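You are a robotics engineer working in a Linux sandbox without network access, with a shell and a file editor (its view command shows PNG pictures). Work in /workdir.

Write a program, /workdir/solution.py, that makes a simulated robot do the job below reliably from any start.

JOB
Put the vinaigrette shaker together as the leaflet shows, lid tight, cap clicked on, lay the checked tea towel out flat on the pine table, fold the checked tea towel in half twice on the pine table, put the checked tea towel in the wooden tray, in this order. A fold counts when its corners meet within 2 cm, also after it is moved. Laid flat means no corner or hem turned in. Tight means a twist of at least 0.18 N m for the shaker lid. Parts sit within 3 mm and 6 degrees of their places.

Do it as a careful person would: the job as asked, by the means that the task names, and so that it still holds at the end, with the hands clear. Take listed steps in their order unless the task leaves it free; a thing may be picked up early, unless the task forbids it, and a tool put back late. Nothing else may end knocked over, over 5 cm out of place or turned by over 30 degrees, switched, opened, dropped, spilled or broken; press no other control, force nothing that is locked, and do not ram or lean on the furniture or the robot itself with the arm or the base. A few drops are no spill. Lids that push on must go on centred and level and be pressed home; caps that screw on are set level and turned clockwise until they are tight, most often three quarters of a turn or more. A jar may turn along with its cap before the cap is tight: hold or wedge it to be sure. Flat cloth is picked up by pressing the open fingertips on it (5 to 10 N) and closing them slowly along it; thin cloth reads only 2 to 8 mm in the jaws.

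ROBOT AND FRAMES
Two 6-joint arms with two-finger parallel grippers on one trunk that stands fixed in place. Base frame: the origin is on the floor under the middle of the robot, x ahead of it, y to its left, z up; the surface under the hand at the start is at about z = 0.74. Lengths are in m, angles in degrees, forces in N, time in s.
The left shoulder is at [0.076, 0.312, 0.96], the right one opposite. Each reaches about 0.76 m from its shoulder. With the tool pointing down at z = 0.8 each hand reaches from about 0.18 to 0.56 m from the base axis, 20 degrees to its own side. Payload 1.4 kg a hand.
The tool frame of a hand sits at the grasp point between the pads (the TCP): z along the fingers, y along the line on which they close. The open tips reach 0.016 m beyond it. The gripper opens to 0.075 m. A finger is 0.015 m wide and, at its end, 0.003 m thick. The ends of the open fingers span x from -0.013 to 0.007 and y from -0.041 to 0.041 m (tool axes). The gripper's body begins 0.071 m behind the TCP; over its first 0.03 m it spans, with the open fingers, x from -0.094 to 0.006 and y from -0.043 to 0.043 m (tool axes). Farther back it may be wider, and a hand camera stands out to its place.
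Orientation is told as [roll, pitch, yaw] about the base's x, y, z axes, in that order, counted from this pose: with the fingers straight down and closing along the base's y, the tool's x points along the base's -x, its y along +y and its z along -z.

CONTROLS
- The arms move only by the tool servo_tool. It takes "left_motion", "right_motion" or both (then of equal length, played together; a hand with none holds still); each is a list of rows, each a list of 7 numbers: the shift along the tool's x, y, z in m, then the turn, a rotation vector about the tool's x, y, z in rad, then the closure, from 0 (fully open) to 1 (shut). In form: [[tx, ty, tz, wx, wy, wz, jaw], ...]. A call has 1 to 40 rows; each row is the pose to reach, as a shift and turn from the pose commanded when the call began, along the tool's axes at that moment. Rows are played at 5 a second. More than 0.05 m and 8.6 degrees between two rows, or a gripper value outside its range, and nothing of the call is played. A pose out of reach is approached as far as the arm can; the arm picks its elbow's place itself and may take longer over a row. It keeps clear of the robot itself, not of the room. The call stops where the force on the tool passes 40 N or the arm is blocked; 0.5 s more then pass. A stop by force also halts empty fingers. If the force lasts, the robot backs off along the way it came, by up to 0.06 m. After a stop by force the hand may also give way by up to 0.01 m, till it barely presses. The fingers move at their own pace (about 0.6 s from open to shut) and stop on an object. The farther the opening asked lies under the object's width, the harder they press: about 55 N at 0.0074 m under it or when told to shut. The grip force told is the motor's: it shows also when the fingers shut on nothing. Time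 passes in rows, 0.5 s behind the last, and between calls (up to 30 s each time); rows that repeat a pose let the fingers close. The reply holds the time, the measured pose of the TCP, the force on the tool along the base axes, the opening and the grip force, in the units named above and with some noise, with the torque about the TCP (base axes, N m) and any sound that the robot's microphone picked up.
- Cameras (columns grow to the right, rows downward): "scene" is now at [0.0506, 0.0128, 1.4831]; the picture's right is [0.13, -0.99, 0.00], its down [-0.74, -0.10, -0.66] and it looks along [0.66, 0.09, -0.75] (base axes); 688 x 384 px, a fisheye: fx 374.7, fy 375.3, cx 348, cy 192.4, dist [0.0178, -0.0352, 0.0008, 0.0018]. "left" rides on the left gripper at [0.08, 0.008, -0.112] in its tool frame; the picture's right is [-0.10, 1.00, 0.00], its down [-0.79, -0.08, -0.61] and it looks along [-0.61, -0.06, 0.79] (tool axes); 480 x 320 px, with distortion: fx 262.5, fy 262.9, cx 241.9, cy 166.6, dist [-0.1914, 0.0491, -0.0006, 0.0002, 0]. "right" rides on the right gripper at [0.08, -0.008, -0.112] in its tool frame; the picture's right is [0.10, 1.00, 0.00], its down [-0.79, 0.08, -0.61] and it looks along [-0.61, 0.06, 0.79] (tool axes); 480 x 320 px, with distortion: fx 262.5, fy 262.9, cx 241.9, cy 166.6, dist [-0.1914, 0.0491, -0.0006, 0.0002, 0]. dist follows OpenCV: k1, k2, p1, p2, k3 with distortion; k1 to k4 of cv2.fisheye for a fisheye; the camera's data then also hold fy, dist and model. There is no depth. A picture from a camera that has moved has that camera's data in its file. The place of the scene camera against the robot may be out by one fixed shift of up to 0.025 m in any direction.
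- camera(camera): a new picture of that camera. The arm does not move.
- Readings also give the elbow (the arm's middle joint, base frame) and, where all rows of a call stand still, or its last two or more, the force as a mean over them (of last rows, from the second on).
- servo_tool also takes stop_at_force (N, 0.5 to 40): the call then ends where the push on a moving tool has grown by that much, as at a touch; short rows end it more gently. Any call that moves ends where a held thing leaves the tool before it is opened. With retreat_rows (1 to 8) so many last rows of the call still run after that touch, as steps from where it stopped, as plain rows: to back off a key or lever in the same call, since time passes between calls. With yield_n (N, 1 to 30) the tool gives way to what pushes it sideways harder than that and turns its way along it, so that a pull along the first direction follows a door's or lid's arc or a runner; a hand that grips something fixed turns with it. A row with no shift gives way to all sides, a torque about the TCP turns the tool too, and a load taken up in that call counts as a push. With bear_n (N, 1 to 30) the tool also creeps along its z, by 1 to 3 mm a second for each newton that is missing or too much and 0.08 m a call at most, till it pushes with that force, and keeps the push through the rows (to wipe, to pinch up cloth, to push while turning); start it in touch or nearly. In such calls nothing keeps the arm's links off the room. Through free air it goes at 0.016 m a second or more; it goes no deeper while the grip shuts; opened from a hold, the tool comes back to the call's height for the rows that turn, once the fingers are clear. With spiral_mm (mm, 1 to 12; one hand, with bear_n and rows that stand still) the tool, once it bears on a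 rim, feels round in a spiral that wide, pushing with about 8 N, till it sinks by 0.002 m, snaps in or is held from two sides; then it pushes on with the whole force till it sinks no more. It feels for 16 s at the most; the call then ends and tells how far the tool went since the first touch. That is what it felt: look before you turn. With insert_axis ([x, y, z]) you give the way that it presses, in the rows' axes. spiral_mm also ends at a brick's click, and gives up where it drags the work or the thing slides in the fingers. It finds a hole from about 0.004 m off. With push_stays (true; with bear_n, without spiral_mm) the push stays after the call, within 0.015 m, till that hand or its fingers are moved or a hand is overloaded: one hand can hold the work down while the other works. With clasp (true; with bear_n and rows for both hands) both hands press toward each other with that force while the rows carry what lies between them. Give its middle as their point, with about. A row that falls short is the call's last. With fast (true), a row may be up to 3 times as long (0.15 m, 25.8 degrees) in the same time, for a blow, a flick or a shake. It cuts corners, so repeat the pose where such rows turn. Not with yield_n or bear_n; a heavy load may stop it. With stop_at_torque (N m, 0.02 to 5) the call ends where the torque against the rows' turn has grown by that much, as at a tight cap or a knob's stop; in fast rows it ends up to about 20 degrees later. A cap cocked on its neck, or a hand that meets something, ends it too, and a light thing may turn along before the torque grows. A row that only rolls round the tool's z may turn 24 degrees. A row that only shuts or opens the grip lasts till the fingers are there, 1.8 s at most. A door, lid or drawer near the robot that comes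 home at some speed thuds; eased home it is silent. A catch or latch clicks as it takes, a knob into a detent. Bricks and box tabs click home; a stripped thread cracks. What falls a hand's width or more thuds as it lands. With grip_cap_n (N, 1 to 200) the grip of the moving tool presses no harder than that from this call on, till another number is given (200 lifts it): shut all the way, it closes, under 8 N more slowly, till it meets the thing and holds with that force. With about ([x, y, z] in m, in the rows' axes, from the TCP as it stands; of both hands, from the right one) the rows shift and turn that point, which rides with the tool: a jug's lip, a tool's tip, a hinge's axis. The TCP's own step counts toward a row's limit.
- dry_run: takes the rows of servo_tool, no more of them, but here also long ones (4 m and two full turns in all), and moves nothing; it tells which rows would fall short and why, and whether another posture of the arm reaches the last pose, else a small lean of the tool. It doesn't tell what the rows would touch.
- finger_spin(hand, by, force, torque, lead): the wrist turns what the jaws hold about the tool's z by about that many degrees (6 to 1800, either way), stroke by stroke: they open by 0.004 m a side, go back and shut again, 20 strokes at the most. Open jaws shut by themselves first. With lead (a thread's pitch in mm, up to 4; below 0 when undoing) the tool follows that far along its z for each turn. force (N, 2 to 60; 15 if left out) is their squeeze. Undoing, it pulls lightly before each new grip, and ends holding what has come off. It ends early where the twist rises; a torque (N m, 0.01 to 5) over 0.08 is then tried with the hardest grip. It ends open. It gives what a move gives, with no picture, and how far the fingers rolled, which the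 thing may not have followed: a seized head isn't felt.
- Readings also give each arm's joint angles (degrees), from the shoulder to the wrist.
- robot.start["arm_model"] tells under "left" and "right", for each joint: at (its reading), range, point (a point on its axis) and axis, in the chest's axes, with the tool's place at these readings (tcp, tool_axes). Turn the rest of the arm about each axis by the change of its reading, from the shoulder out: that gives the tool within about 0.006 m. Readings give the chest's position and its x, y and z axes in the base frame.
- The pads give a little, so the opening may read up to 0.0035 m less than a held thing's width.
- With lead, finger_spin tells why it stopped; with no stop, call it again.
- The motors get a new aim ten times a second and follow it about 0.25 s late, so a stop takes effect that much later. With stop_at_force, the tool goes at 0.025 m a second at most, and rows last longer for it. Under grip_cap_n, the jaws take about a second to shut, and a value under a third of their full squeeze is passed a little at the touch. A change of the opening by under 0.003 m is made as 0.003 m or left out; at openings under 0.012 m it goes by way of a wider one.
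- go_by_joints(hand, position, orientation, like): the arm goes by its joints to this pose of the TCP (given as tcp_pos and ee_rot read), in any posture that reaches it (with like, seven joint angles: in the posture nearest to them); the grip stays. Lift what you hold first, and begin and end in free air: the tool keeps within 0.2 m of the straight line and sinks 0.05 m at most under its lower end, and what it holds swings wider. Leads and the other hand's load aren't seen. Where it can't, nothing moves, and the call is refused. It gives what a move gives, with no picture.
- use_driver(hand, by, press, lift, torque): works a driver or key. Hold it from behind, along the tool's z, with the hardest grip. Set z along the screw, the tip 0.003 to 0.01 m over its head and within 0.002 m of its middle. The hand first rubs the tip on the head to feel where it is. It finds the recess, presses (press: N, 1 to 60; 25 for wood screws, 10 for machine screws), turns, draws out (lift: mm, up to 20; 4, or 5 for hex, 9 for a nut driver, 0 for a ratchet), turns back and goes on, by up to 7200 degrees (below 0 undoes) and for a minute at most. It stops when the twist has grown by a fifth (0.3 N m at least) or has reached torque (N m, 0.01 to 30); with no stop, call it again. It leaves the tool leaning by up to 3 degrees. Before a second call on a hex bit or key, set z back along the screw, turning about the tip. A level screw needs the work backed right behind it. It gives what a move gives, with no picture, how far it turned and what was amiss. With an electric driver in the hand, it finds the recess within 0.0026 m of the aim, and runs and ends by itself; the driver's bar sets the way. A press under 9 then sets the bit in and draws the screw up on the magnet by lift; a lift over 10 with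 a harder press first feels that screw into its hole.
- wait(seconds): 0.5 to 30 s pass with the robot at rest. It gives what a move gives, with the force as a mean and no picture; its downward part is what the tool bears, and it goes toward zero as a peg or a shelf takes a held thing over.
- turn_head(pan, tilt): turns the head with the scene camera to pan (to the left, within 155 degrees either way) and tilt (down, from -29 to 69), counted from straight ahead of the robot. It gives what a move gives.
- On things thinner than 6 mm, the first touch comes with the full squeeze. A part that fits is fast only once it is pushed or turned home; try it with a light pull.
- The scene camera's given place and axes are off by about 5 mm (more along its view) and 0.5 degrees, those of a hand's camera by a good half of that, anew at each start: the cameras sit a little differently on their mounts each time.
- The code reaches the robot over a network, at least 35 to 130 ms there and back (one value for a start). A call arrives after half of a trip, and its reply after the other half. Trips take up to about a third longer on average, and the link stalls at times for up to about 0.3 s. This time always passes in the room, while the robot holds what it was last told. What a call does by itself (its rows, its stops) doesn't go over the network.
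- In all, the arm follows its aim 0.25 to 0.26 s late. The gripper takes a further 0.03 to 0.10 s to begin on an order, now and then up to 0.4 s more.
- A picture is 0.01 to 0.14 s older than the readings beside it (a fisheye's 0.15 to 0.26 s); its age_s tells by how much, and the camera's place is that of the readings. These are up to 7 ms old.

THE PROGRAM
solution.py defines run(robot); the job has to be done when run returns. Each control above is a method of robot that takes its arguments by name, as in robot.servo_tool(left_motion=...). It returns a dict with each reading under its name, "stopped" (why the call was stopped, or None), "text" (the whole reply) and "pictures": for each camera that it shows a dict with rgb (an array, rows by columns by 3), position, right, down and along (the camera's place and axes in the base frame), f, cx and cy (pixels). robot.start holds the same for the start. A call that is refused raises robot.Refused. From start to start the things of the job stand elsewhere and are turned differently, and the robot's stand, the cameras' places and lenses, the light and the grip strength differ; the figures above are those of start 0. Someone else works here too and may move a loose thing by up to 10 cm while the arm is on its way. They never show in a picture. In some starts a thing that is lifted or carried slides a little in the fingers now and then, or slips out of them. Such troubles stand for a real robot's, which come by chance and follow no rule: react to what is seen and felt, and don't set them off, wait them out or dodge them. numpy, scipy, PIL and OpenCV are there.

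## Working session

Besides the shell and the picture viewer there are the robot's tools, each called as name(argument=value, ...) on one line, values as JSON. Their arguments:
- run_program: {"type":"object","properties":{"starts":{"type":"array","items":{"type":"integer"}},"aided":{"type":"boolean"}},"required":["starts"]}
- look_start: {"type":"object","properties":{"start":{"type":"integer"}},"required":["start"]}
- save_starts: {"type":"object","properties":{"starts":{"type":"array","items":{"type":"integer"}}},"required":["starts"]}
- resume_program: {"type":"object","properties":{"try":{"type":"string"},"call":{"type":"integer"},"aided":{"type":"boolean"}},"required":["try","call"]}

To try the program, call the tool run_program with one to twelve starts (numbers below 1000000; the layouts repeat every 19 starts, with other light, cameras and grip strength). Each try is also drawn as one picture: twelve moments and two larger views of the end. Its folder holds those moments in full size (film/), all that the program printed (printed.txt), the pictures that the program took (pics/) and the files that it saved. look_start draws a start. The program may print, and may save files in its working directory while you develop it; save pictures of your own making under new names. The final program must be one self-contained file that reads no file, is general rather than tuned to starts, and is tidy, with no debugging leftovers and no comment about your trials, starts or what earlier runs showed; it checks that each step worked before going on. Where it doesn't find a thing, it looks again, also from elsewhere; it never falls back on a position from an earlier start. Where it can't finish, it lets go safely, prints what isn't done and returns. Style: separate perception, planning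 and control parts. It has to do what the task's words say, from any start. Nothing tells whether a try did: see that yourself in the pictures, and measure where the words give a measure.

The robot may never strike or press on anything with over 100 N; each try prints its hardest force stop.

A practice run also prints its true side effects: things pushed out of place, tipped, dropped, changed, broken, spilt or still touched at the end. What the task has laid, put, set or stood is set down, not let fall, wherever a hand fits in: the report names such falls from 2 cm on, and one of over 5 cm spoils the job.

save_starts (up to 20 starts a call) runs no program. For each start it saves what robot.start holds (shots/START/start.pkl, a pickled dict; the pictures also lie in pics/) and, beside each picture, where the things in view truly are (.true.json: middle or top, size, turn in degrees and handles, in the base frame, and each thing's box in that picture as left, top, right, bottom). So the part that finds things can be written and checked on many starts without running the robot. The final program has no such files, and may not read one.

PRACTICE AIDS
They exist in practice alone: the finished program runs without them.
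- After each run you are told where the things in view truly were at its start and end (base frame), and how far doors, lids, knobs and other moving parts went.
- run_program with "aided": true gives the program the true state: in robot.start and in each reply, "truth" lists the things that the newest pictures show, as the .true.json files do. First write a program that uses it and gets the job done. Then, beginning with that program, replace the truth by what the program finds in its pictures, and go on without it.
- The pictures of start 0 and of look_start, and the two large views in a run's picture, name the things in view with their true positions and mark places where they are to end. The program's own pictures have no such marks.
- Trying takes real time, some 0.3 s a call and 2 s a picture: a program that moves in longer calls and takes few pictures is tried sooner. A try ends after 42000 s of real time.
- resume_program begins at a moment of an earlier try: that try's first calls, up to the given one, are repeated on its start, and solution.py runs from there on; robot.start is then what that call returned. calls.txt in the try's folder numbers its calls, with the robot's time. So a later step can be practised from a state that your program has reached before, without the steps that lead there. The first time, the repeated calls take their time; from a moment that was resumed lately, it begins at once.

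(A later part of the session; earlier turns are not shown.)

```bash
cd /workdir/dev; cat src/26_cloth.py src/32_cloth_planning.py src/23_layout.py
```

```text
CLOTH = Grid((0.15, 0.72), (-0.76, 0.5), 0.002)
CLOTH_LEVEL = TABLE + 0.002
CHECK = 0.04


@dataclass
class Corner:
    """A corner of the cloth's outline: its tip, its bisector and the angle between its sides."""
    tip: np.ndarray
    inward: np.ndarray
    angle: float = 90


def contour_of(mask, grid):
    """The outline of a mask, anticlockwise, with a point every millimetre."""
    contours, _ = cv2.findContours(mask.astype(np.uint8), cv2.RETR_EXTERNAL, cv2.CHAIN_APPROX_NONE)
    if not contours or cv2.contourArea(max(contours, key=len)) * grid.cell ** 2 < 4e-4:
        return np.zeros((0, 2))
    points = ndimage.gaussian_filter1d(grid.place(max(contours, key=len)[:, 0, ::-1]), 1.2, axis=0, mode="wrap")
    points = np.vstack([points, points[:1]])
    marks = np.r_[0, np.cumsum(norm(np.diff(points, axis=0)))]
    points = np.array([np.interp(np.arange(0, marks[-1], 0.001), marks, column) for column in points.T]).T
    return points if cross2(points, np.roll(points, -1, 0)).sum() > 0 else points[::-1]


def line_through(points):
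    """A point on the line that fits the points best, and its direction from first to last."""
    way = np.linalg.svd(points - points.mean(0), full_matrices=False)[2][0]
    return points.mean(0), way * np.sign(way @ (points[-1] - points[0]))


def corners_of(contour, reach=35, bluntest=135):
    """The jutting corners of a contour, judged by `reach` millimetres of each side."""
    if len(contour) < 3 * reach:
        return []
    back, ahead = (unit(np.roll(contour, shift, 0) - contour) for shift in (reach, -reach))
    angles = np.degrees(np.arctan2(cross2(ahead, back), (ahead * back).sum(1))) % 360
    corners = []
    for index in np.flatnonzero((angles == ndimage.minimum_filter1d(angles, reach + 1, mode="wrap")) & (angles < bluntest)):
        (a, u), (b, v) = (line_through(contour.take(index + way * np.arange(6, reach + 1), 0, mode="wrap"))
                          for way in (1, -1))
        tip = a + u * cross2(b - a, v) / max(cross2(u, v), 1e-6)
        if norm(tip - contour[index]) > 0.008:
            tip, u, v = contour[index], ahead[index], back[index]
        corners.append(Corner(vec(tip, TABLE), vec(unit(u + v), 0), angle_between(u, v)))
    return corners


def checks_in(red, mask, grid):
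    """The middles of the red squares in which the towel's stripes cross."""
    red = ndimage.gaussian_filter(red, 0.0028 / grid.cell)
    peaks = np.argwhere((red == ndimage.maximum_filter(red, round(0.016 / grid.cell) | 1)) & mask & (red > 0.2))
    peaks = peaks[((peaks > 0) & (peaks < np.array(red.shape) - 1)).all(1)]
    if not len(peaks):
        return np.zeros((0, 2))
    peaks = peaks[red[tuple(peaks.T)] > 0.62 * np.percentile(red[tuple(peaks.T)], 80)]
    middle = red[tuple(peaks.T)]
    sides = np.array([[red[tuple((peaks + way * step).T)] for step in np.eye(2, dtype=int)] for way in (-1, 1)])
    return grid.place(peaks + ((sides[1] - sides[0]) / np.maximum(4 * middle - 2 * sides.sum(0), 1e-6)).T)


class Weave:
    """A run of checks that belong to one unbroken piece of the cloth, grown from one of them.

    `weft` holds their places on the cloth itself and `points` those on the table.
    """

    def __init__(self, checks, seed, yaw, slack=0.007):
        self.weft, self.points = np.zeros((0, 2)), np.zeros((0, 2))
        if not len(checks):
            return
        tree, self.axes = cKDTree(checks), np.array([heading(yaw)[:2], heading(yaw + 90)[:2]])
        taken = {(0, 0): tree.query(seed[:2])[1]}
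        while len(taken) > len(self.points):
            self.weft, self.points = CHECK * np.array(list(taken)), checks[list(taken.values())]
            for cell in sorted({(i + a, j + b) for i, j in taken for a, b in ((1, 0), (-1, 0), (0, 1), (0, -1))} - set(taken)):
                miss, index = tree.query(self.place(CHECK * vec(cell)))
                if miss < slack and index not in taken.values():
                    taken[cell] = index

    def _near(self, spot):
        """The affine map from the cloth to the table that holds about a spot on the cloth."""
        offsets = self.weft - spot
        weights = 1 / (1 + (norm(offsets) / 0.05) ** 4)
        design = np.c_[offsets, np.ones(len(offsets))]
        stiff = np.diag([1, 1, 0]) * 2e-4 * weights.max()
        return np.linalg.solve(design.T * weights @ design + stiff,
                               design.T * weights @ self.points + stiff[:, :2] @ self.axes)

    def place(self, spot):
        """Where a spot of the cloth lies on the table."""
        return self._near(spot)[2]

    def spot(self, place):
        """Which spot of the cloth lies at a place on the table."""
        spot = self.weft[np.argmin(norm(self.points - place[:2]))]
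        for _ in range(2):
            local = self._near(spot)
            spot = spot + np.linalg.solve(local[:2].T, place[:2] - local[2])
        return spot


class Cloth:
    """The towel as one view shows it, taken to lie on the table."""

    def __init__(self, view, layout, grid=CLOTH):
        colours = Colours(view)
        self.grid, self.mask = grid, layout.towel(view, grid)
        self.contour = contour_of(self.mask, grid)
        self.area = self.mask.sum() * grid.cell ** 2
        self.checks = checks_in(view.from_above(colours.red, grid, CLOTH_LEVEL), self.mask, grid)
        shown = view.from_above((~colours.dark).astype(np.float32), grid) > 0.9
        shown[[0, -1]] = shown[:, [0, -1]] = False
        self.shown = grown(shown, -round(0.006 / grid.cell))
        self.corners = [corner for corner in corners_of(self.contour) if self.shows(corner.tip[None])[0]]

    def shows(self, points):
        """Which of the points are in the picture and not behind a gripper."""
        return ndimage.map_coordinates(self.shown, self.grid.cells(points).T, order=0)

    def corner_near(self, guess, within):
        """The corner that is most like an expected one, or None."""
        return best((norm(corner.tip - guess.tip) + angle_between(corner.inward, guess.inward) / 3000, corner)
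                    for corner in self.corners
                    if norm(corner.tip - guess.tip) < within and angle_between(corner.inward, guess.inward) < 60)

    def edge_offset(self, start, along, outward, span, within=0.02):
        """How far the outline lies outward of an expected edge, over a span of its length; or None."""
        offsets = self.contour - start[:2]
        course = unit(np.roll(self.contour, -5, 0) - np.roll(self.contour, 5, 0))
        on_edge = (abs(offsets @ along[:2] - np.mean(span)) < np.ptp(span) / 2) & (abs(offsets @ outward[:2]) < within)
        on_edge &= (cross2(outward, course) > 0.85) & self.shows(self.contour)
        return np.median(offsets[on_edge] @ outward[:2]) if on_edge.sum() > 8 else None

    def corner_at(self, guess, within=0.02):
        """An expected square corner, moved onto each of its two sides that shows. Tells how many do."""
        sides = heading(bearing(guess.inward) + 45), heading(bearing(guess.inward) - 45)
        offsets = [self.edge_offset(guess.tip, along, -inward, (0.008, 0.045), within) for along, inward in (sides, sides[::-1])]
        shift = sum(-inward * (offset or 0) for inward, offset in zip(sides[::-1], offsets))
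        return replace(guess, tip=guess.tip + shift), sum(offset is not None for offset in offsets)

    def tip_toward(self, way, near=None, within=1.0):
        """The part of the outline that juts out farthest this way, or None."""
        points = self.contour if near is None else self.contour[norm(self.contour - near[:2]) < within]
        if not len(points):
            return None
        tip = vec(points[np.argmax(points @ way[:2])], TABLE)
        cells = self.grid.points(TABLE)[self.mask]
        return Corner(tip, unit(cells[norm(cells - tip) < 0.035].mean(0) - tip))

    def weave_at(self, corner, slack=0.007):
        """The checks that run on from a corner, along its sides."""
        return Weave(self.checks, corner.tip + 0.035 * corner.inward, bearing(corner.inward) - 45, slack)


def weave_yaw(checks, about):
    """The bearing of the stripes that run nearest to the bearing `about`."""
    pairs = cKDTree(checks).query_pairs(1.15 * CHECK, output_type="ndarray")
    steps = (checks[pairs[:, 1]] - checks[pairs[:, 0]]) @ (1, 1j)
    return about + wrap(np.angle((steps ** 4).sum(), deg=True) / 4 - about, 90)


class Sheet:
    """Cloth that lies as a rectangle, open or folded, measured on the weave of its top layer."""

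    def __init__(self, cloth, yaw):
        if len(cloth.checks) < 9:
            raise Trouble("the towel's checks do not show")
        self.cloth, self.yaw = cloth, weave_yaw(cloth.checks, yaw)
        self.weave = Weave(cloth.checks, cloth.checks.mean(0), self.yaw)
        rim = np.array([self.weave.spot(point) for point in cloth.contour[::3]])
        low, high = np.percentile(rim, (4, 96), axis=0)
        shares = (2 * rim - low - high) / (high - low)
        low, high = np.array([[np.median(rim[side * shares[:, axis] >= abs(shares).max(1), axis]) for axis in (0, 1)]
                              for side in (-1, 1)])
        self.middle, self.size = (low + high) / 2, high - low
        self.rim = rim - self.middle

    def at(self, along, across):
        """Where the spot lies that is so far from the middle, along the stripes of `yaw` and to their left."""
        return vec(self.weave.place(self.middle + (along, across)), TABLE)

    def corner(self, along, across):
        """The corner on these sides, each 1 or -1, of the middle."""
        tip = self.at(along * self.size[0] / 2, across * self.size[1] / 2)
        return Corner(tip, -unit(along * heading(self.yaw) + across * heading(self.yaw + 90)))

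    def seen_again(self, point, cloth):
        """Where a point of the sheet lies in a closer view of the cloth, or None if that view differs."""
        near = self.weave.points[norm(self.weave.points - point[:2]) < 0.075]
        if min(len(near), len(cloth.checks)) < 3:
            return None
        shifts = cloth.checks[cKDTree(cloth.checks).query(near)[1]] - near
        alike = shifts[norm(shifts - np.median(shifts, axis=0)) < 0.004]
        return point + vec(alike.mean(0), 0) if len(alike) >= 3 else None


def patch(point, reach=0.1):
    return Grid((point[0] - reach, point[0] + reach), (point[1] - reach, point[1] + reach), 0.001)


TIPS = vec(-0.001, 0, 0.016)
USUAL_TOWEL = (0.34, 0.48)


def plan_spread(layout, size=USUAL_TOWEL):
    """Where the towel is to lie, with a long hem toward the robot: off the tray, and off the board if it can be."""
    options, paper = [], cKDTree(WORKTOP.points(0)[layout.leaflet][:, :2])
    tray, board = (slab.outline(0.02)[0] for slab in (layout.tray, layout.board))
    for y, yaw in itertools.product(np.arange(-0.25, 0.1, 0.005), range(-8, 9, 2)):
        near = 0.217 + size[1] / 2 * abs(heading(yaw)[1])
        spread = Slab(vec(near + size[0] / 2, y), yaw, size)
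        wants = (3 * (0.03 - spread.distance(tray).min()), 0.025 - spread.distance(board).min(),
                 2 * (0.08 - paper.query(spread.outline(0.03)[0])[0].min()))
        options.append((np.square(np.maximum(wants, 0)).sum() + (yaw / 300) ** 2 + (y / 30) ** 2, spread))
    return best(options)


def room_beyond(layout, spread):
    """How far from the middle of its place, away from the robot, the towel may hang without touching the leaflet."""
    paper = (WORKTOP.points(0)[layout.leaflet][:, :2] - spread.centre) @ spread.axes.T
    ahead = paper[abs(paper[:, 1]) < spread.size[1] / 2 + 0.02, 0]
    return min(ahead.min(initial=1.0) - 0.015, 0.615 - spread.centre[0])


def tips_at(point, axes):
    """The tool's pose in which the fingertips stand on a point."""
    return Pose(point - axes @ TIPS + UP * 0.007 * abs(axes[2, 0]), axes)


def yaw_of(pose):
    """The yaw that a tool would have if it were swung to point down."""
    return bearing(-(rotation_between(pose.R[:, 2], -UP) @ pose.R[:, 0]))


@dataclass
class Station:
    """Where a hand that carries cloth is to have its fingertips, and its yaw.

    `lean` is the level vector, in degrees, along which it would like to point its fingers.
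    """
    point: np.ndarray
    yaw: float
    lean: np.ndarray

    def toward(self, other, share):
        return Station(*(a + (b - a) * share for a, b in zip(vars(self).values(), vars(other).values())))

    @property
    def fingers(self):
        return rotation(np.cross(self.lean, UP)) @ -UP


UPRIGHT = np.zeros(3)


def station_of(arm):
    """The station of an arm's target. The yaw is counted on from the arm's outward bearing."""
    pose, out = arm.target, arm.outward(arm.target.p)
    lean = unit(at_height(pose.R[:, 2], 0)) * angle_between(pose.R[:, 2], -UP)
    return Station(pose.to_base(TIPS), out + wrap(yaw_of(pose) - out), lean)


def subdivided(ways):
    """The ways, {arm: [Station]}, from where the arms are and in short steps that they take together."""
    ways = {arm: [station_of(arm)] + way for arm, way in ways.items()}
    counts = np.max([[math.ceil(max(norm(b.point - a.point) / 0.04, abs(b.yaw - a.yaw) / 15, 0.5))
                      for a, b in zip(way, way[1:])] for way in ways.values()], axis=0)
    return {arm: [a.toward(b, k / count) for a, b, count in zip(way, way[1:], counts) for k in range(1, count + 1)]
            for arm, way in ways.items()}


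def strain(arms, postures, stations):
    """How much {arm: joint angles} miss {arm: Station} and crowd the robot itself, as residuals."""
    residuals, balls = [], {arm: arm.chain.balls(postures.get(arm, arm.goal)) for arm in arms}
    for arm, station in stations.items():
        pose = arm.chain.true_pose(postures[arm], arm.errors)
        body = pose.to_base(BODY_CORNERS)
        residuals += [(pose.to_base(TIPS) - station.point) / 0.0002, wrap(yaw_of(pose) - station.yaw) / 2,
                      (pose.R[:, 2] - station.fingers) / 0.4,
                      np.maximum(10 - np.minimum(postures[arm] - Chain.LOW, Chain.HIGH - postures[arm]), 0) / 1.5,
                      np.maximum(0.012 - body_gaps(balls[arm]), 0) / 0.002,
                      np.maximum(0.012 - np.minimum(platform_gaps(body), body[:, 2] - TABLE - TRAY_HEIGHT), 0) / 0.002]
    return vec(*residuals, np.maximum(0.04 - ball_gaps(*balls.values()).min(0), 0) / 0.004)


def plan_carry(arms, ways):
    """The poses along {arm: [Station]}. The hands lean as far as reach and the room between them call for."""
    tracks, routes, count = subdivided(ways), {arm: [] for arm in ways}, len(ways)
    low, high = np.tile(Chain.LOW + 2, count), np.tile(Chain.HIGH - 2, count)
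    joints = np.clip(vec(*(arm.goal for arm in tracks)), low + 0.1, high - 0.1)
    for stations in zip(*tracks.values()):
        stations, last = dict(zip(tracks, stations)), joints
        joints = least_squares(lambda q: vec(strain(arms, dict(zip(tracks, q.reshape(-1, 6))), stations), (q - last) / 40),
                               last, bounds=(low, high), x_scale=10, ftol=1e-3, max_nfev=25).x
        for (arm, station), q in zip(stations.items(), joints.reshape(-1, 6)):
            routes[arm].append(arm.chain.true_pose(q, arm.errors))
            if norm(routes[arm][-1].to_base(TIPS) - station.point) > 0.03:
                raise Trouble(f"the {arm.name} arm does not reach {np.round(station.point, 2)}")
    return routes


def plan_pinch(arms, arm, point, yaws, room, gap):
    """A pose with both fingertips level on a point, at one of the yaws, a list of (cost, yaw); or None."""
    options, point = [], at_height(point, TABLE + BOARD_HEIGHT * (room.layout.board.distance(point) < gap / 3))
    for (cost, yaw), pitch in itertools.product(yaws, (0, 8, -8, 16, -16, 24, -24, 32, -32, 40, -40)):
        pose = tips_at(point, tool_axes(yaw, pitch))
        cost += abs(pitch) / 16 + awkwardness(arm, pose, room, gap)
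        if cost < math.inf:
            spare = min(arm_gap(arms, {arm: each}) for each in (pose, pose.raised(0.04)))
            options.append((cost + 8 * max(1 - spare / 0.04, 0) if spare > 0.005 else math.inf, pose))
    return best(options)


def astride(corner, facing=None):
    """The yaws at which the fingers stand on either side of a corner; by choice with the camera
    over the cloth if `facing` is true, and on the other side if it is false."""
    inward = bearing(corner.inward)
    return [(abs(turn) / 12 + 6 * (facing is not None and facing != (side == 180)), inward + side + turn)
            for side in (0, 180) for turn in (0, 15, -15, 30, -30, 45, -45)]


@dataclass
class Bite:
    """How a corner is taken. One fingertip pins it, `depth` in from the hem that is to be carried and `side` in
    from the other; the second, `gap` away, pushes the cloth up against it, `slant` degrees off square to that hem."""
    depth: float
    side: float
    slant: float
    gap: float

    def pin(self, corner, normal):
        """The pinned place, given the bearing that leads from the carried hem into the cloth."""
        return corner.tip + self.depth * heading(normal) + self.side * heading(normal + 90 * handedness(corner, normal))

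    def way(self, corner, normal):
        return heading(normal + self.slant * handedness(corner, normal))


def handedness(corner, normal):
    return np.sign(wrap(bearing(corner.inward) - normal))


SQUARE, SKEW, SIDEWAYS = Bite(0.044, 0.022, 0, 0.056), Bite(0.039, 0.039, 45, 0.062), Bite(0.022, 0.044, 90, 0.056)


def draping(height, tension=0.045):
    """How far short of its end a hand is that holds cloth at this height without dragging what lies already."""
    hanging = math.sqrt(height * height + 2 * height * tension)
    return hanging - tension * math.asinh(hanging / tension)


def laying(length, tension=0.012):
    """The (distance, height) stations of a hand that lays hanging cloth of this length out from its free hem."""
    heights = [height for height in np.arange(length - 0.03, 0.02, -0.045)]
    return [(-0.02, length + 0.025)] + [(length - draping(height, tension), height) for height in heights]


def largest_piece(mask, weight=None):
    labels, count = ndimage.label(mask)
    if not count:
        return mask
    return labels == 1 + np.argmax(ndimage.sum(mask if weight is None else weight, labels, range(1, count + 1)))


def convex_hull(mask):
    hull = np.zeros(mask.shape, np.uint8)
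    if mask.any():
        cv2.fillConvexPoly(hull, cv2.convexHull(cv2.findNonZero(mask.astype(np.uint8))), 1)
    return hull > 0


def towel_mask(view, grid, white_ground, board=None, z=TABLE + 0.002):
    """The cells that the towel covers.

    Over `white_ground` only its red tells it from the rest; over the cells of the `board`, its warmer white too.
    """
    colours, reach = Colours(view), round(0.016 / grid.cell)
    lit = view.from_above((colours.brightness > 0.2).astype(np.float32), grid, z) > 0.9
    cloth, red, blue = (view.from_above(cue, grid, z) for cue in (colours.cloth, colours.red, colours.blue))
    checks = lit & (cloth > 0.55) & (red > 0.075)
    body = grown(grown(checks, reach), -reach)
    body = largest_piece(grown(grown(body, -1), 1))
    if board is not None and (board & lit & ~grown(body, reach)).sum() > 50 and body.any():
        levels = np.median(blue[board & lit & ~grown(body, reach)]), np.percentile(blue[body], 90)
        white_ground = white_ground & ~(board & (blue < np.mean(levels)) & (levels[0] > levels[1] + 0.07))
    mask = body | lit & (cloth > 0.55) & (red > -0.06) & grown(body, 2 * reach) & ~white_ground
    return ndimage.binary_fill_holes(largest_piece(grown(grown(mask, -2), 2) | body, body))


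class Layout:
    """What stays put on the table, as maps on the WORKTOP grid."""

    def __init__(self, view, board, tray):
        self.board, self.tray = board, tray
        colours, points = Colours(view), WORKTOP.points(TABLE)
        cloth = view.from_above(colours.cloth, WORKTOP)
        lit = view.from_above(colours.brightness, WORKTOP) > 0.35
        pine = grown(grown(lit & (cloth < 0.45), -3), 3)
        rows = pine[(points[:, 0, 0] > 0.2) & (points[:, 0, 0] < 0.6)].mean(0) > 0.15
        self.table = convex_hull(np.tile(rows, (len(points), 1)))
        on_board = board.distance(points) < 0.008
        towel = towel_mask(view, WORKTOP, on_board | (points[..., 0] > 0.6))
        paper = grown(grown(lit & (cloth > 0.7) & self.table & (points[..., 0] > 0.56) & ~grown(towel, 1), -9), 9)
        self.leaflet = convex_hull(largest_piece(paper)) if paper.sum() > 300 else points[..., 0] > 0.62
        self.leaflet = convex_hull(self.leaflet | np.roll(self.leaflet, 2, 0) & (points[..., 0] > 0.6))
        self.heap = towel_mask(view, WORKTOP, np.ones(WORKTOP.shape, bool))
        self.bare = self.table & ~self.leaflet & (tray.distance(points) > 0)
        self.bare[[0, -1]] = self.bare[:, [0, -1]] = False
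        self.heights = np.maximum.reduce([
            BOARD_HEIGHT * (board.distance(points) < 0),
            TRAY_HEIGHT * (abs(tray.distance(points) + 0.003) < 0.008),
            np.minimum(3.2 * WORKTOP.cell * ndimage.distance_transform_edt(self.leaflet) + 0.03, 0.27) * self.leaflet])

    @staticmethod
    def at(points, image):
        """The values of a WORKTOP map under these points."""
        cells = np.moveaxis(WORKTOP.cells(points), -1, 0)
        return ndimage.map_coordinates(image.astype(np.float32), cells, order=0, mode="nearest")

    def towel(self, view, grid):
        points = grid.points(0)
        edge = self.board.distance(points)
        white = (edge < 0.005) | (self.at(points, grown(self.leaflet, 1) | ~self.table) > 0)
        return towel_mask(view, grid, white, edge < -0.004)
```

```bash
cd /workdir/dev; cat src_bak_074/60_towel.py | sed -n '1,400p'; cat dbg.py; cat mk.sh t.sh
```

```text
INSET, PINCH_GAP = 0.018, 0.05


def fingertips(arm):
    return arm.pose.to_base(TIPS)


class ClothHandler:
    """Pinches, moves and lets go of cloth."""

    def __init__(self, rig, layout, parts):
        self.rig, self.layout = rig, layout
        self.room = Room(layout, parts, heap=False)
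        self.grips, self.sag = {}, {arm: 0.0 for arm in rig.arms}

    def survey(self):
        return Cloth(self.rig.look(), self.layout)

    def plan(self, arm, point, yaws, gap=PINCH_GAP):
        pose = plan_pinch(self.rig.arms, arm, point, yaws, self.room, gap)
        if pose is None:
            raise Trouble(f"the {arm.name} hand cannot get at the towel")
        return pose

    def pose_at(self, arm, corner, facing, inset=INSET):
        return self.plan(arm, corner.tip + corner.inward * inset, astride(corner, facing))

    def close_look(self, arm, corner, facing):
        """The cloth about a corner, seen from just over it."""
        pose = self.pose_at(arm, corner, facing)
        self.rig.travel(arm, overhead(arm, pose, pose.p[2] + 0.06), hold=3, gap=WIDEST, grip_cap_n=200)
        return Cloth(self.rig.look(arm), self.layout, patch(corner.tip))

    def find_corner(self, arm, corner, facing):
        seen = self.close_look(arm, corner, facing).corner_near(corner, 0.045)
        trace("corner", arm.name, corner.tip, seen and ((seen.tip - corner.tip) * 1000, seen.angle, angle_between(seen.inward, corner.inward)), towel_truth(seen or corner))  #DBG
        if seen is None:
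            raise Trouble("a corner of the towel is not where it was")
        return seen

    def pinch_corner(self, arm, corner, facing, inset=INSET):
        pose = self.pose_at(arm, corner, facing, inset)
        if norm((pose.p - arm.target.p)[:2]) > 0.06:
            self.rig.travel(arm, overhead(arm, pose, pose.p[2] + 0.06), hold=0, gap=PINCH_GAP, grip_cap_n=200)
        self.pinch(arm, pose, bearing(corner.inward))

    def press_on(self, arm, pose, gap, force, within=0.0025):
        """Sets the open fingertips down at a pose. Returns that pose at the height where they came to rest."""
        rig, push = self.rig, 0.0
        rig.straight({arm: pose.raised(0.02)}, pace=0.015, gap=gap)
        rig.settle({arm: pose.raised(0.02)}, within=within)
        rig.straight({arm: pose.raised(0.004)}, pace=0.006, free=False)
        for _ in range(6):
            if arm.force[2] > force:
                break
            push += np.clip(force + 1.5 - arm.force[2], 0, 4)
            rig.follow({arm: [pose.raised(0.004)]}, least=2, push={arm: -UP * push})
        trace("pressed", (arm.pose.p - pose.p) * 1000, arm.force[2], push)  #DBG
        self.sag[arm] = arm.pose.p[2] - pose.p[2]
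        return pose.raised(self.sag[arm])

    def pinch(self, arm, pose, inward, gap=PINCH_GAP, within=0.0025):
        """Gathers the cloth between the fingertips. Its turning is counted from the bearing `inward`."""
        pose = self.press_on(arm, pose, gap, 7, within)
        for _ in range(2):
            with contextlib.suppress(Dropped):
                self.rig.grip([arm], 0, rows=8, hold=3)
                break
        self.rig.straight({arm: pose.raised(0.015)}, pace=0.01)
        trace("pinched", arm.opening, round(yaw_of(arm.pose)), towel_held(arm))  #DBG
        self.grips[arm] = wrap(yaw_of(pose) - inward)
        self.check_grips()

    def check_grips(self):
        for arm in list(self.grips):
            if arm.opening < 0.0004:
                del self.grips[arm]
                raise Dropped(f"the {arm.name} hand has no hold on the towel")

    def carry(self, ways, pace=0.025, lean=0, **options):
        """Takes the fingertips together along {arm: [(point, inward)]}, leaning as they must.

        `inward` is the bearing at which the cloth is to leave the fingers; None keeps it.
        """
        tracks = {}
        counts = np.max([np.ceil(norm(np.diff([arm.target.to_base(TIPS)] + [point for point, _ in way], axis=0)) / 0.04)
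                         for arm, way in ways.items()], axis=0).astype(int)
        for arm, way in ways.items():
            here, yaw, tracks[arm] = arm.target.to_base(TIPS), yaw_of(arm.target), []
            for (point, inward), count in zip(way, np.maximum(counts, 1)):
                out = arm.outward(point)
                turn = 0 if inward is None else wrap(inward + self.grips[arm] - out) - wrap(yaw - out)
                tracks[arm] += [(here + (point - here) * share, yaw + turn * share) for share in np.arange(1, count + 1) / count]
                here, yaw = point, yaw + turn
        self.rig.follow(plan_carry(self.rig.arms, tracks, lean), pace=pace, **options)
        self.check_grips()

    def release(self, *arms, gap=0.04):
        for arm in arms:
            self.grips.pop(arm, None)
        self.rig.grip(arms, gap, rows=5, hold=3)
        self.rig.straight({arm: overhead(arm, arm.target, arm.target.p[2] + 0.05) for arm in arms}, pace=0.012, hold=0)

    def withdraw(self, *arms):
        arms = arms or self.rig.arms
        self.rig.straight({arm: overhead(arm, arm.target.shifted(vec(0, 0.05 * arm.side, 0))) for arm in arms}, hold=0)
        park(self.rig, *arms)

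    def low(self, point):
        """The place just over whatever lies about a point."""
        heights = ndimage.maximum_filter(self.layout.heights * ~self.layout.leaflet, 19)
        return at_height(point, TABLE + 0.012 + self.layout.at(point[None], heights)[0])


class TowelJob(ClothHandler):
    """Opens the towel out, folds it and puts it away."""

    def __init__(self, rig, layout, parts):
        super().__init__(rig, layout, parts)
        self.spread = plan_spread(layout)

    def abreast(self, stations, span, inward=90, **options):
        """Takes both hands, `span` apart, through (along, z) stations over the towel's place."""
        self.carry({arm: [(self.spread.at(along, arm.side * span / 2, z), self.spread.yaw - arm.side * inward)
                          for along, z in stations] for arm in self.rig.arms}, **options)

    def stretch(self, station, span, widest, inward=90):
        """Moves the hands apart till the cloth holds them back. Returns its length between them."""
        self.abreast([station], span, inward)
        while span < widest:
            span += 0.014
            self.abreast([station], span, inward, free=False)
            apart = norm(fingertips(self.rig.left) - fingertips(self.rig.right))
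            asked = norm(self.rig.left.target.to_base(TIPS) - self.rig.right.target.to_base(TIPS))
            trace("stretch", asked, apart, self.rig.right.force[1] - self.rig.left.force[1])  #DBG
            if asked - apart > 0.008:
                break
        trace("stretched", apart, towel_truth(self.rig.look() and None))  #DBG
        return apart

    def take_ends(self):
        """Hangs the towel from one hand and trails its lowest corner over the table for the other."""
        left, right = self.rig.arms
        far, aside = heading(0), heading(90)
        self.pinch_corner(right, replace(self.survey().tip_toward(far), inward=-far), True, inset=0.025)
        start, y = right.target.p, min(self.spread.centre[1] + 0.17, 0.07)
        self.carry({right: [(vec(start[0] - 0.04, start[1], 0.9), None), (vec(0.42, y - 0.04, 1.1), 200),
                            (vec(0.4, y, 1.38), 210)]}, hold=6)
        self.carry({right: [(vec(0.4, y - 0.1, 1.31), 180), (vec(0.4, y - 0.3, 1.17), 140),
                            (vec(0.4, y - 0.52, 1.0), 110)]})
        tip = self.survey().tip_toward(aside)
        tip = self.close_look(left, tip, False).tip_toward(aside, tip.tip, 0.05) or tip
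        trace("trailed", tip, towel_truth(tip))  #DBG
        self.pinch_corner(left, tip, False, inset=0.022)

    def lay_doubled(self, shortest):
        """Lays the towel, held at the ends of a diagonal, so that the other two corners point at the robot.

        Returns the view of it, and those corners by the hand that each is nearer to.
        """
        self.carry({arm: [(at_height(arm.target.p, max(arm.target.p[2], 0.9)), None)] for arm in self.rig.arms}, hold=0)
        self.abreast([(-0.04, 1.09)], shortest - 0.04, hold=0)
        span = self.stretch((-0.1, 1.09), shortest, 0.63) - 0.012
        self.abreast([(-0.14, 1.05), (-0.02, 0.95), (0.14, 0.82)], span)
        cloth = self.survey()
        flaps = {arm: cloth.corner_near(Corner(self.spread.at(-0.1, arm.side * 0.085), heading(self.spread.yaw)), 0.1)
                 for arm in self.rig.arms}
        trace("flaps", [c and (c.tip, round(c.angle), len(cloth.weave_at(c, 0.005).points), towel_truth(c)) for c in flaps.values()], towel_truth())  #DBG
        if None in flaps.values() or flaps[self.rig.left] is flaps[self.rig.right]:
            raise Trouble("the towel's corners do not show")
        top = max(flaps, key=lambda arm: len(cloth.weave_at(flaps[arm], 0.005).points))
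        return flaps, top

    def put_down(self, *arms):
        self.carry({arm: [(self.low(arm.target.to_base(TIPS)), None)] for arm in arms}, pace=0.015)
        self.release(*arms)

    def take_flaps(self, flaps, top):
        """Lets go of the doubled towel and takes it by its two flaps, the upper one first."""
        self.put_down(*self.rig.arms)
        self.withdraw(self.rig.other(top))
        self.pinch_corner(top, self.find_corner(top, flaps[top], False), False)
        self.carry({top: [(top.target.p + vec(0.04, 0.14 * top.side, 0.05), -30 * top.side)]})
        under = self.rig.other(top)
        self.pinch_corner(under, self.find_corner(under, flaps[under], False), False)

    def take_hem(self, flaps, top):
        """Changes one hand over to the upper flap, so that a long hem runs between the hands."""
        self.put_down(top)
        self.pinch_corner(top, self.find_corner(top, flaps[top], False), False)
        self.carry({top: [(top.target.p + vec(0.03, 0, 0.12), None)]}, hold=0)

    def lay_from_hem(self):
        """Hangs the towel by the hem that is held and draws it out over the table, toward the robot."""
        span = self.stretch((0.07, 1.13), 0.41, 0.53, 45) - 0.004
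        self.spread = plan_spread(self.layout, (0.72 * span, span + 0.01))
        far, near, drop = room_beyond(self.layout, self.spread), 0.012 - self.spread.size[0] / 2, self.spread.size[0]
        way = laying(drop)
        self.abreast([(far, way[0][1])], span, 45, hold=5)
        self.abreast([(max(far - ahead, near), z) for ahead, z in way[1:]] + [(near, TABLE + 0.012)], span, 45)
        self.release(*self.rig.arms)
        self.withdraw()

import pickle, time, zlib, base64, traceback
np.set_printoptions(precision=3, suppress=True, linewidth=200)
LOG = {'calls': [], 'views': [], 'lines': [], 'states': {}, 'data': []}
TRUTH = {}
CALL0 = [0]
def ncall(): return CALL0[0] + len(LOG['calls'])
def trace(*a, level=1):
    s = f'[{ncall()}] ' + ' '.join(f'{x:.4g}' if isinstance(x, (float, np.floating)) else str(x).replace('np.float64', '') for x in a)
    LOG['lines'].append(s)
    if level == 0: print(s)
    if level == 2 and a[0] != 'settle': LOG['lines'].pop()
def trace_view(v): v.call = ncall(); v.truth = dict(TRUTH); LOG['views'].append(v)
def keep(name, *a): LOG['data'].append((ncall(), name, a))
KNOWN = {h + x for h in ('left', 'right') for x in ['_tcp_pos', '_ee_rot', '_force', '_torque', '_opening', '_grip_force', '_joint angles', '_elbow', '_mean force', " joints allow a turn about the tool's z of"]} | {'time', 'chest position', 'chest axes', 'head pan, tilt'}
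class Spy:
    def __init__(s, robot):
        s.robot = robot; s.start = robot.start; s.Refused = robot.Refused; s.note(robot.start); s.t0 = time.time()
    def note(s, r):
        for t in r.get('truth') or []: TRUTH[t['name']] = t
    def __getattr__(s, name):
        def f(**a):
            r = getattr(s.robot, name)(**a); s.note(r)
            LOG['calls'].append((name, a, {k: v for k, v in r.items() if k != 'pictures'}))
            extra = [l for l in r['text'].split('\n') if l.split(':')[0] not in KNOWN and not l.startswith('stops so far')]
            if extra and name != 'camera': trace('   >', ' | '.join(extra)[:300])
            return r
        return f
def plain(o):
    if isinstance(o, Kind): return ("@kind", o.name)
    if isinstance(o, (Pose, View, Slab, Arm, Chain)) or hasattr(o, '__dataclass_fields__') or type(o).__name__ in ('Scene', 'World', 'Layout'):
        return ('@', type(o).__name__, {k: plain(v) for k, v in o.__dict__.items()})
    if isinstance(o, dict): return {plain(k) if isinstance(k, Kind) else k: plain(v) for k, v in o.items()}
    if isinstance(o, list): return [plain(v) for v in o]
    if isinstance(o, tuple): return tuple(plain(v) for v in o)
    return o
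def unplain(o):
    if isinstance(o, tuple) and len(o) == 2 and isinstance(o[0], str) and o[0] == "@kind": return KINDS[o[1]]
    if isinstance(o, tuple) and len(o) == 3 and isinstance(o[0], str) and o[0] == '@':
        x = object.__new__(globals()[o[1]]); x.__dict__.update({k: unplain(v) for k, v in o[2].items()}); return x
    if isinstance(o, dict): return {unplain(k): unplain(v) for k, v in o.items()}
    if isinstance(o, list): return [unplain(v) for v in o]
    if isinstance(o, tuple): return tuple(unplain(v) for v in o)
    return o
def checkpoint(name, rig, extra=None):
    LOG['states'][name] = (ncall(), pickle.dumps(plain((rig.arms, rig.scene_error, extra)))); trace('checkpoint', name)
def restore(robot, blob):
    n, s = pickle.loads(zlib.decompress(base64.b64decode(blob))); CALL0[0] = n
    rig = object.__new__(Rig); rig.robot = robot; rig.sounds = []
    rig.arms, rig.scene_error, extra = unplain(pickle.loads(s)); rig.left, rig.right = rig.arms; RIG[0] = rig
    return rig, extra
def save_log(robot):
    open('trace.txt', 'w').write('\n'.join(LOG['lines']) + '\n')
    pickle.dump(plain(LOG), open('log.pkl', 'wb')); print('real', round(time.time() - robot.t0), 'calls', ncall())
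def debug_run(robot, body):
    robot = Spy(robot)
    try: body(robot)
    except Exception: trace(traceback.format_exc()[-350:], level=0)
    finally: save_log(robot)
def load_log(name): return unplain(pickle.load(open(f'/workdir/runs/{name}/log.pkl', 'rb')))

TNAMES = {'shaker': 'shaker lid', 'bottle with the strainer': 'strainer insert', 'bottle': 'vinaigrette shaker', 'strainer': 'strainer insert', 'lid': 'shaker lid', 'cap': 'spout cap'}
def verdict(part):
    t = TRUTH.get(TNAMES[part.kind.name])
    return '' if not t else f"err {(((part.at(0.122) if part.kind is SHAKER else part.at(0.119) if part.kind is OPEN_SHAKER else part.middle) - t['centre']) * 1000).round(1)} t{part.tilt:.0f}/{t['tilt']}"
def truths(*names):
    return ' '.join(f"{n}{TRUTH[TNAMES[n]]['centre']}t{TRUTH[TNAMES[n]]['tilt']}y{TRUTH[TNAMES[n]]['yaw']:.0f}" for n in names or list(TNAMES)[2:] if TNAMES[n] in TRUTH)
KINDS = {k.name: k for k in (BOTTLE, STRAINER, LID, CAP, SHAKER, OPEN_SHAKER)}
def towel_truth(corner=None):
    t = TRUTH.get('checked tea towel')
    if not t: return ''
    c = np.array(t['own_corners'])
    if corner is None: return f"open {t['lies_open']} top {t['top_z']} " + ' '.join(str(x) for x in c)
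    k = norm((c - corner.tip)[:, :2]).argmin()
    return f'c{k} err {((corner.tip - c[k]) * 1000).round(0)}'
def towel_held(arm):
    RIG[0].look(arm); t = TRUTH.get('checked tea towel')
    if not t: return ''
    d = np.array(t['own_corners']) - arm.pose.to_base(TIPS); k = norm(d).argmin()
    return f'holds c{k} at {(d[k] * 1000).round(0)}'
RIG = [None]
def C(): return np.array(TRUTH['checked tea towel']['own_corners']) if 'checked tea towel' in TRUTH else np.zeros((4,3))
def mm(v): return (np.asarray(v)*1000).round(0).astype(int).tolist()
def near_truth(p,r=0.06): return {k:mm(d) for k,d in enumerate(C()-p) if norm(d)<r}
def gaps():
    c=C(); t=TRUTH.get('checked tea towel',{}); return 'c1-c0',mm(c[1]-c[0]),'c2-c3',mm(c[2]-c[3]),'c3-c0',mm(c[3]-c[0]),'max',round(1000*norm(c[:,None]-c).max()),round(1000*norm((c[:,None]-c)[...,:2]).max()),'open',t.get('lies_open'),'top',t.get('top_z')
def spy(name,*arms):
    for a in arms or [None]: RIG[0].look(a)
    trace(name,mm(C()-(0,0,TABLE)),[(mm(a.pose.to_base(TIPS)-a.target.to_base(TIPS)),near_truth(a.pose.to_base(TIPS),0.08)) for a in arms])
#!/bin/bash
# mk.sh LIB RUN CHECKPOINT 'body'
cd /workdir/dev; cat $1 > /tmp/x.py; printf 'def body(robot):\n    job=resume(robot); rig=job.rig; L,R=rig.arms\n    %s\n' "$4" >> /tmp/x.py; python3 build.py /tmp/x.py $2 $3
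#!/bin/bash
# t.sh RUN : trace without settle lines
grep -v settle /workdir/runs/$1/trace.txt | cut -c1-${2:-250}
```

```bash
cd /workdir/dev; ./t.sh 090_start62 330 | tail -32; echo; ./t.sh 092_start62 330 | tail -45; cat z.py v9.py
```

```text
[414] sheet [185, 502] -0 [384, -44, 740]
[417] pressed [([-13, -5, 1], (6.1)), ([-4, -1, 7], (6.9))]
[417] carry 0.091 [(2, 2, 4, 0), (1, 1, 4, 0)]
[418] [array([ 3.6, -1. ,  3.6]), array([-2.6, -0.9,  1.1])] [[-17, -7, -1], [26, 6, 5]]
[418] carry 0.088 [(5, 5, 18, 0), (4, 4, 18, 0)]
[419] [array([ 4.2, -1.2,  5.4]), array([-3.7, -1.6,  4.2])] [[-18, -1, 1], [17, 10, 4]]
[419] carry 0.083 [(6, 6, 31, 0), (6, 6, 31, 0)]
[420] [array([3.5, 0.7, 6.2]), array([-5.1, -1.5,  8. ])] [[-14, -8, 1], [6, 4, 4]]
[420] carry 0.07 [(6, 6, 44, 0), (8, 8, 44, 0)]
[421] [array([ 3.2, -0.1,  6.3]), array([-4.5, -3. ,  8. ])] [[-11, -7, 1], [5, 10, 4]]
[421] carry 0.073 [(5, 5, 44, 0), (10, 10, 44, 0)]
[425] turned c1-c0 [-292, 385, 9] c2-c3 [-277, 385, 7] c3-c0 [-13, -1, 3] max 483 483 open 0.5 top 0.757
[425] checkpoint turned
[426] sheet [185, 505] 36.8 [370, -37, 740]
[435] pressed [([2, -1, 1], (8.6)), ([1, 1, 7], (15.2))]
[437] level left [(0.2, -16), (-0.32, 5), (-0.32, 6)] 9.4
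[437] level right [(-0.03, 26), (0.16, 16), (0.25, 10)] 13.6
[439] miss left [[8, -10], [-12, -10]]
[440] miss right [[5, 6, 10], [-8, -15]]
[441] [0.0036, 0.0022]
[441] checkpoint held2
[441] carry 0.036 [(26, 26, -143, 0), (25, 25, 37, 0)]
[442] carry 0.031 [(28, 28, -144, 0), (28, 28, 37, 0)]
[443] carry 0.023 [(37, 37, -90, 0), (33, 33, 90, 0)]
[446] hang [[546, 19, 18], [513, 26, 16], [514, 35, 26], [543, 28, 41]] [([0, 3, 2], {}), ([1, 0, -3], {})]
[446] [[525, 21, 251], [527, -118, 247]]
[446] carry 0.03 [(33, 24, -90, 0), (29, 20, 90, 0)]
[449] landed [[527, 32, 2], [491, 18, 1], [486, 42, 1], [508, 38, 1]] [([8, -5, -1], {}), ([2, -7, -2], {})]
[449] c1-c0 [-36, -14, -1] c2-c3 [-22, 4, 0] c3-c0 [-19, 6, -1] max 42 42 open 0.25 top 0.765
[453] opened [[527, 31, 2], [491, 18, 1], [486, 42, 1], [507, 37, 1]] [([6, -10, 0], {}), ([2, -3, 0], {})]
[457] fold2 c1-c0 [-36, -13, -1] c2-c3 [-21, 5, 0] c3-c0 [-20, 6, -1] max 42 42 open 0.26 top 0.77
[457] checkpoint fold2

[393] miss left [[9, 6, 8], [3, -4, 4]]
[394] miss right [[9, 9], [4, 4]]
[395] [0.002, 0.0024]
[395] checkpoint held1
[395] carry 0.244 [(0, 0, -91, 0), (1, 1, 89, 0)]
[396] carry 0.246 [(4, 4, -91, 0), (3, 3, 89, 0)]
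[397] carry 0.244 [(4, 1, -70, 0), (14, 14, 110, 0)]
[400] hang [[577, -263, 24], [428, 211, 31], [429, 213, 39], [576, -256, 44]] [([11, 6, 5], {}), ([6, -17, 4], {})]
[400] [[426, 209, 184], [570, -255, 183]]
[400] carry 0.215 [(5, 5, -70, 0), (10, 5, 110, 0)]
[403] landed [[559, -260, 4], [382, 205, 10], [376, 210, 8], [548, -254, 4]] [([1, 13, -1], {}), ([7, -7, 4], {})]
[403] c1-c0 [-177, 465, 6] c2-c3 [-172, 464, 4] c3-c0 [-11, 6, 0] max 504 504 open 0.44 top 0.771
[407] opened [[557, -252, 4], [372, 209, 10], [367, 214, 8], [545, -246, 4]] [([11, 7, 1], {}), ([4, -3, 2], {})]
[411] fold1 c1-c0 [-185, 460, 6] c2-c3 [-178, 459, 4] c3-c0 [-12, 6, 0] max 502 502 open 0.51 top 0.753
[411] checkpoint fold1
[412] sheet [183, 505] 22.1 [384, -48, 740]
[416] pressed [([-4, 10, 2], (10.5)), ([6, 3, 6], (10.0))]
[416] carry 0.135 [(2, 2, 30, 0), (3, 3, 30, 0)]
[417] [array([3. , 0.5, 4.1]), array([-5.1, -2.1,  8. ])] -3 5
[417] carry 0.127 [(3, 3, 37, 0), (5, 5, 37, 0)]
[418] [array([3.2, 0.9, 8.1]), array([-5.3, -2.2,  8.5])] -3 10.9
[418] carry 0.12 [(3, 3, 45, 0), (6, 6, 45, 0)]
[419] [array([ 3. ,  1.6, 10.7]), array([-5.2, -3.1, 10.3])] -8 17.9
[419] carry 0.123 [(3, 3, 45, 0), (8, 8, 45, 0)]
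[423] turned c1-c0 [-293, 396, 6] c2-c3 [-287, 393, -1] c3-c0 [-13, 4, 1] max 498 498 open 0.51 top 0.753
[423] checkpoint turned
[424] sheet [184, 505] 37.1 [395, -46, 740]
[432] pressed [([0, 2, 1], (7.1)), ([3, 2, 5], (7.8))]
[432] level left [(-0.04, -9)] 7.1
[432] level right [(0.05, 11)] 7.8
[434] miss left [[-4, -5], [-13, -12]]
[435] miss right [[-5], [-8]]
[436] [0.0036, 0.0028]
[436] checkpoint held2
[436] carry 0.041 [(16, 16, -143, 0), (38, 38, 37, 0)]
[437] carry 0.046 [(20, 20, -143, 0), (49, 49, 37, 0)]
[438] carry 0.04 [(33, 33, -90, 0), (48, 48, 90, 0)]
[441] hang [[566, 40, 27], [535, 39, 26], [540, 51, 38], [572, 54, 60]] [([6, 0, 8], {}), ([3, -1, -4], {})]
[441] [[547, 19, 257], [542, -121, 245]]
[441] carry 0.031 [(28, 8, -90, 0), (44, 37, 90, 0)]
[444] landed [[524, 22, 8], [523, 23, 1], [480, 50, 10], [505, 30, 5]] [([3, -1, 1], {}), ([1, -7, -2], {})]
[444] c1-c0 [-1, 1, -7] c2-c3 [-25, 20, 5] c3-c0 [-19, 8, -3] max 52 52 open 0.25 top 0.77
[448] opened [[525, 23, 7], [523, 23, 1], [480, 50, 10], [505, 30, 5]] [([5, -9, 4], {}), ([0, 0, 2], {})]
[452] fold2 c1-c0 [-2, 0, -6] c2-c3 [-25, 20, 5] c3-c0 [-20, 7, -2] max 53 52 open 0.27 top 0.774
[452] checkpoint fold2
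"""z.py RUN:call[,RUN:call...] cols : zoomed views"""
from env import *
from v9 import mark
ims=[]; logs={}
for a in sys.argv[1].split(','):
    r,calls=a.split(':'); L=load_log(r)
    for v in L['views']:
        if str(v.call) in calls.split('+'):
            ims.append(cv2.resize(mark(v)[110:350,170:530] if v.fisheye else mark(v)[0:240,60:420],(600,400),interpolation=cv2.INTER_CUBIC))
show(ims,int(sys.argv[2]),float(sys.argv[3]) if len(sys.argv)>3 else 1.0)
from env import *
import sys
def mark(v):
    im=np.ascontiguousarray(v.rgb).copy(); t=v.truth.get('checked tea towel')
    for k,c in enumerate(t['own_corners'] if t else []):
        p=v.project(np.array(c)).astype(int); cv2.circle(im,tuple(map(int,p)),2,(0,0,255),-1); cv2.putText(im,str(k),(int(p[0])+4,int(p[1])-4),0,0.45,(0,0,255),1)
    return im
if __name__=='__main__':
    ims=[]
    for a in sys.argv[1].split(','):
        r,lo,hi=a.split(':'); L=load_log(r); vs=[v for v in L['views'] if int(lo)<=v.call<=int(hi) and (not v.fisheye or len(sys.argv)>4)]; print([v.call for v in vs])
        ims+=[mark(v)[50:370,150:630] if v.fisheye else mark(v) for v in vs]
    show(ims,int(sys.argv[2]),float(sys.argv[3]))
```

```bash
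cd /workdir/dev; ls ../runs/092_start62 ../runs/092_start62/film; python3 - <<'E'
from env import *
from v9 import mark
ims=[]
for r,c in (('090_start62',457),('092_start62',452),('090_start62',444),('092_start62',439)):
    L=load_log(r); v=[v for v in L['views'] if v.call==c][0]
    ims.append(cv2.resize(mark(v)[120:300,230:470],(720,540),interpolation=cv2.INTER_CUBIC))
show(ims,2,1.0)
E
```

```text
../runs/092_start62:
calls.txt
film
film.png
log.pkl
pics
printed.txt
solution.py
trace.txt

../runs/092_start62/film:
00_797s.png
01_801s.png
02_846s.png
03_846s.png
04_860s.png
05_861s.png
06_884s.png
07_884s.png
08_935s.png
09_935s.png
10_958s.png
11_958s.pngTraceback (most recent call last):
  File "<stdin>", line 5, in <module>
IndexError: list index out of range
```

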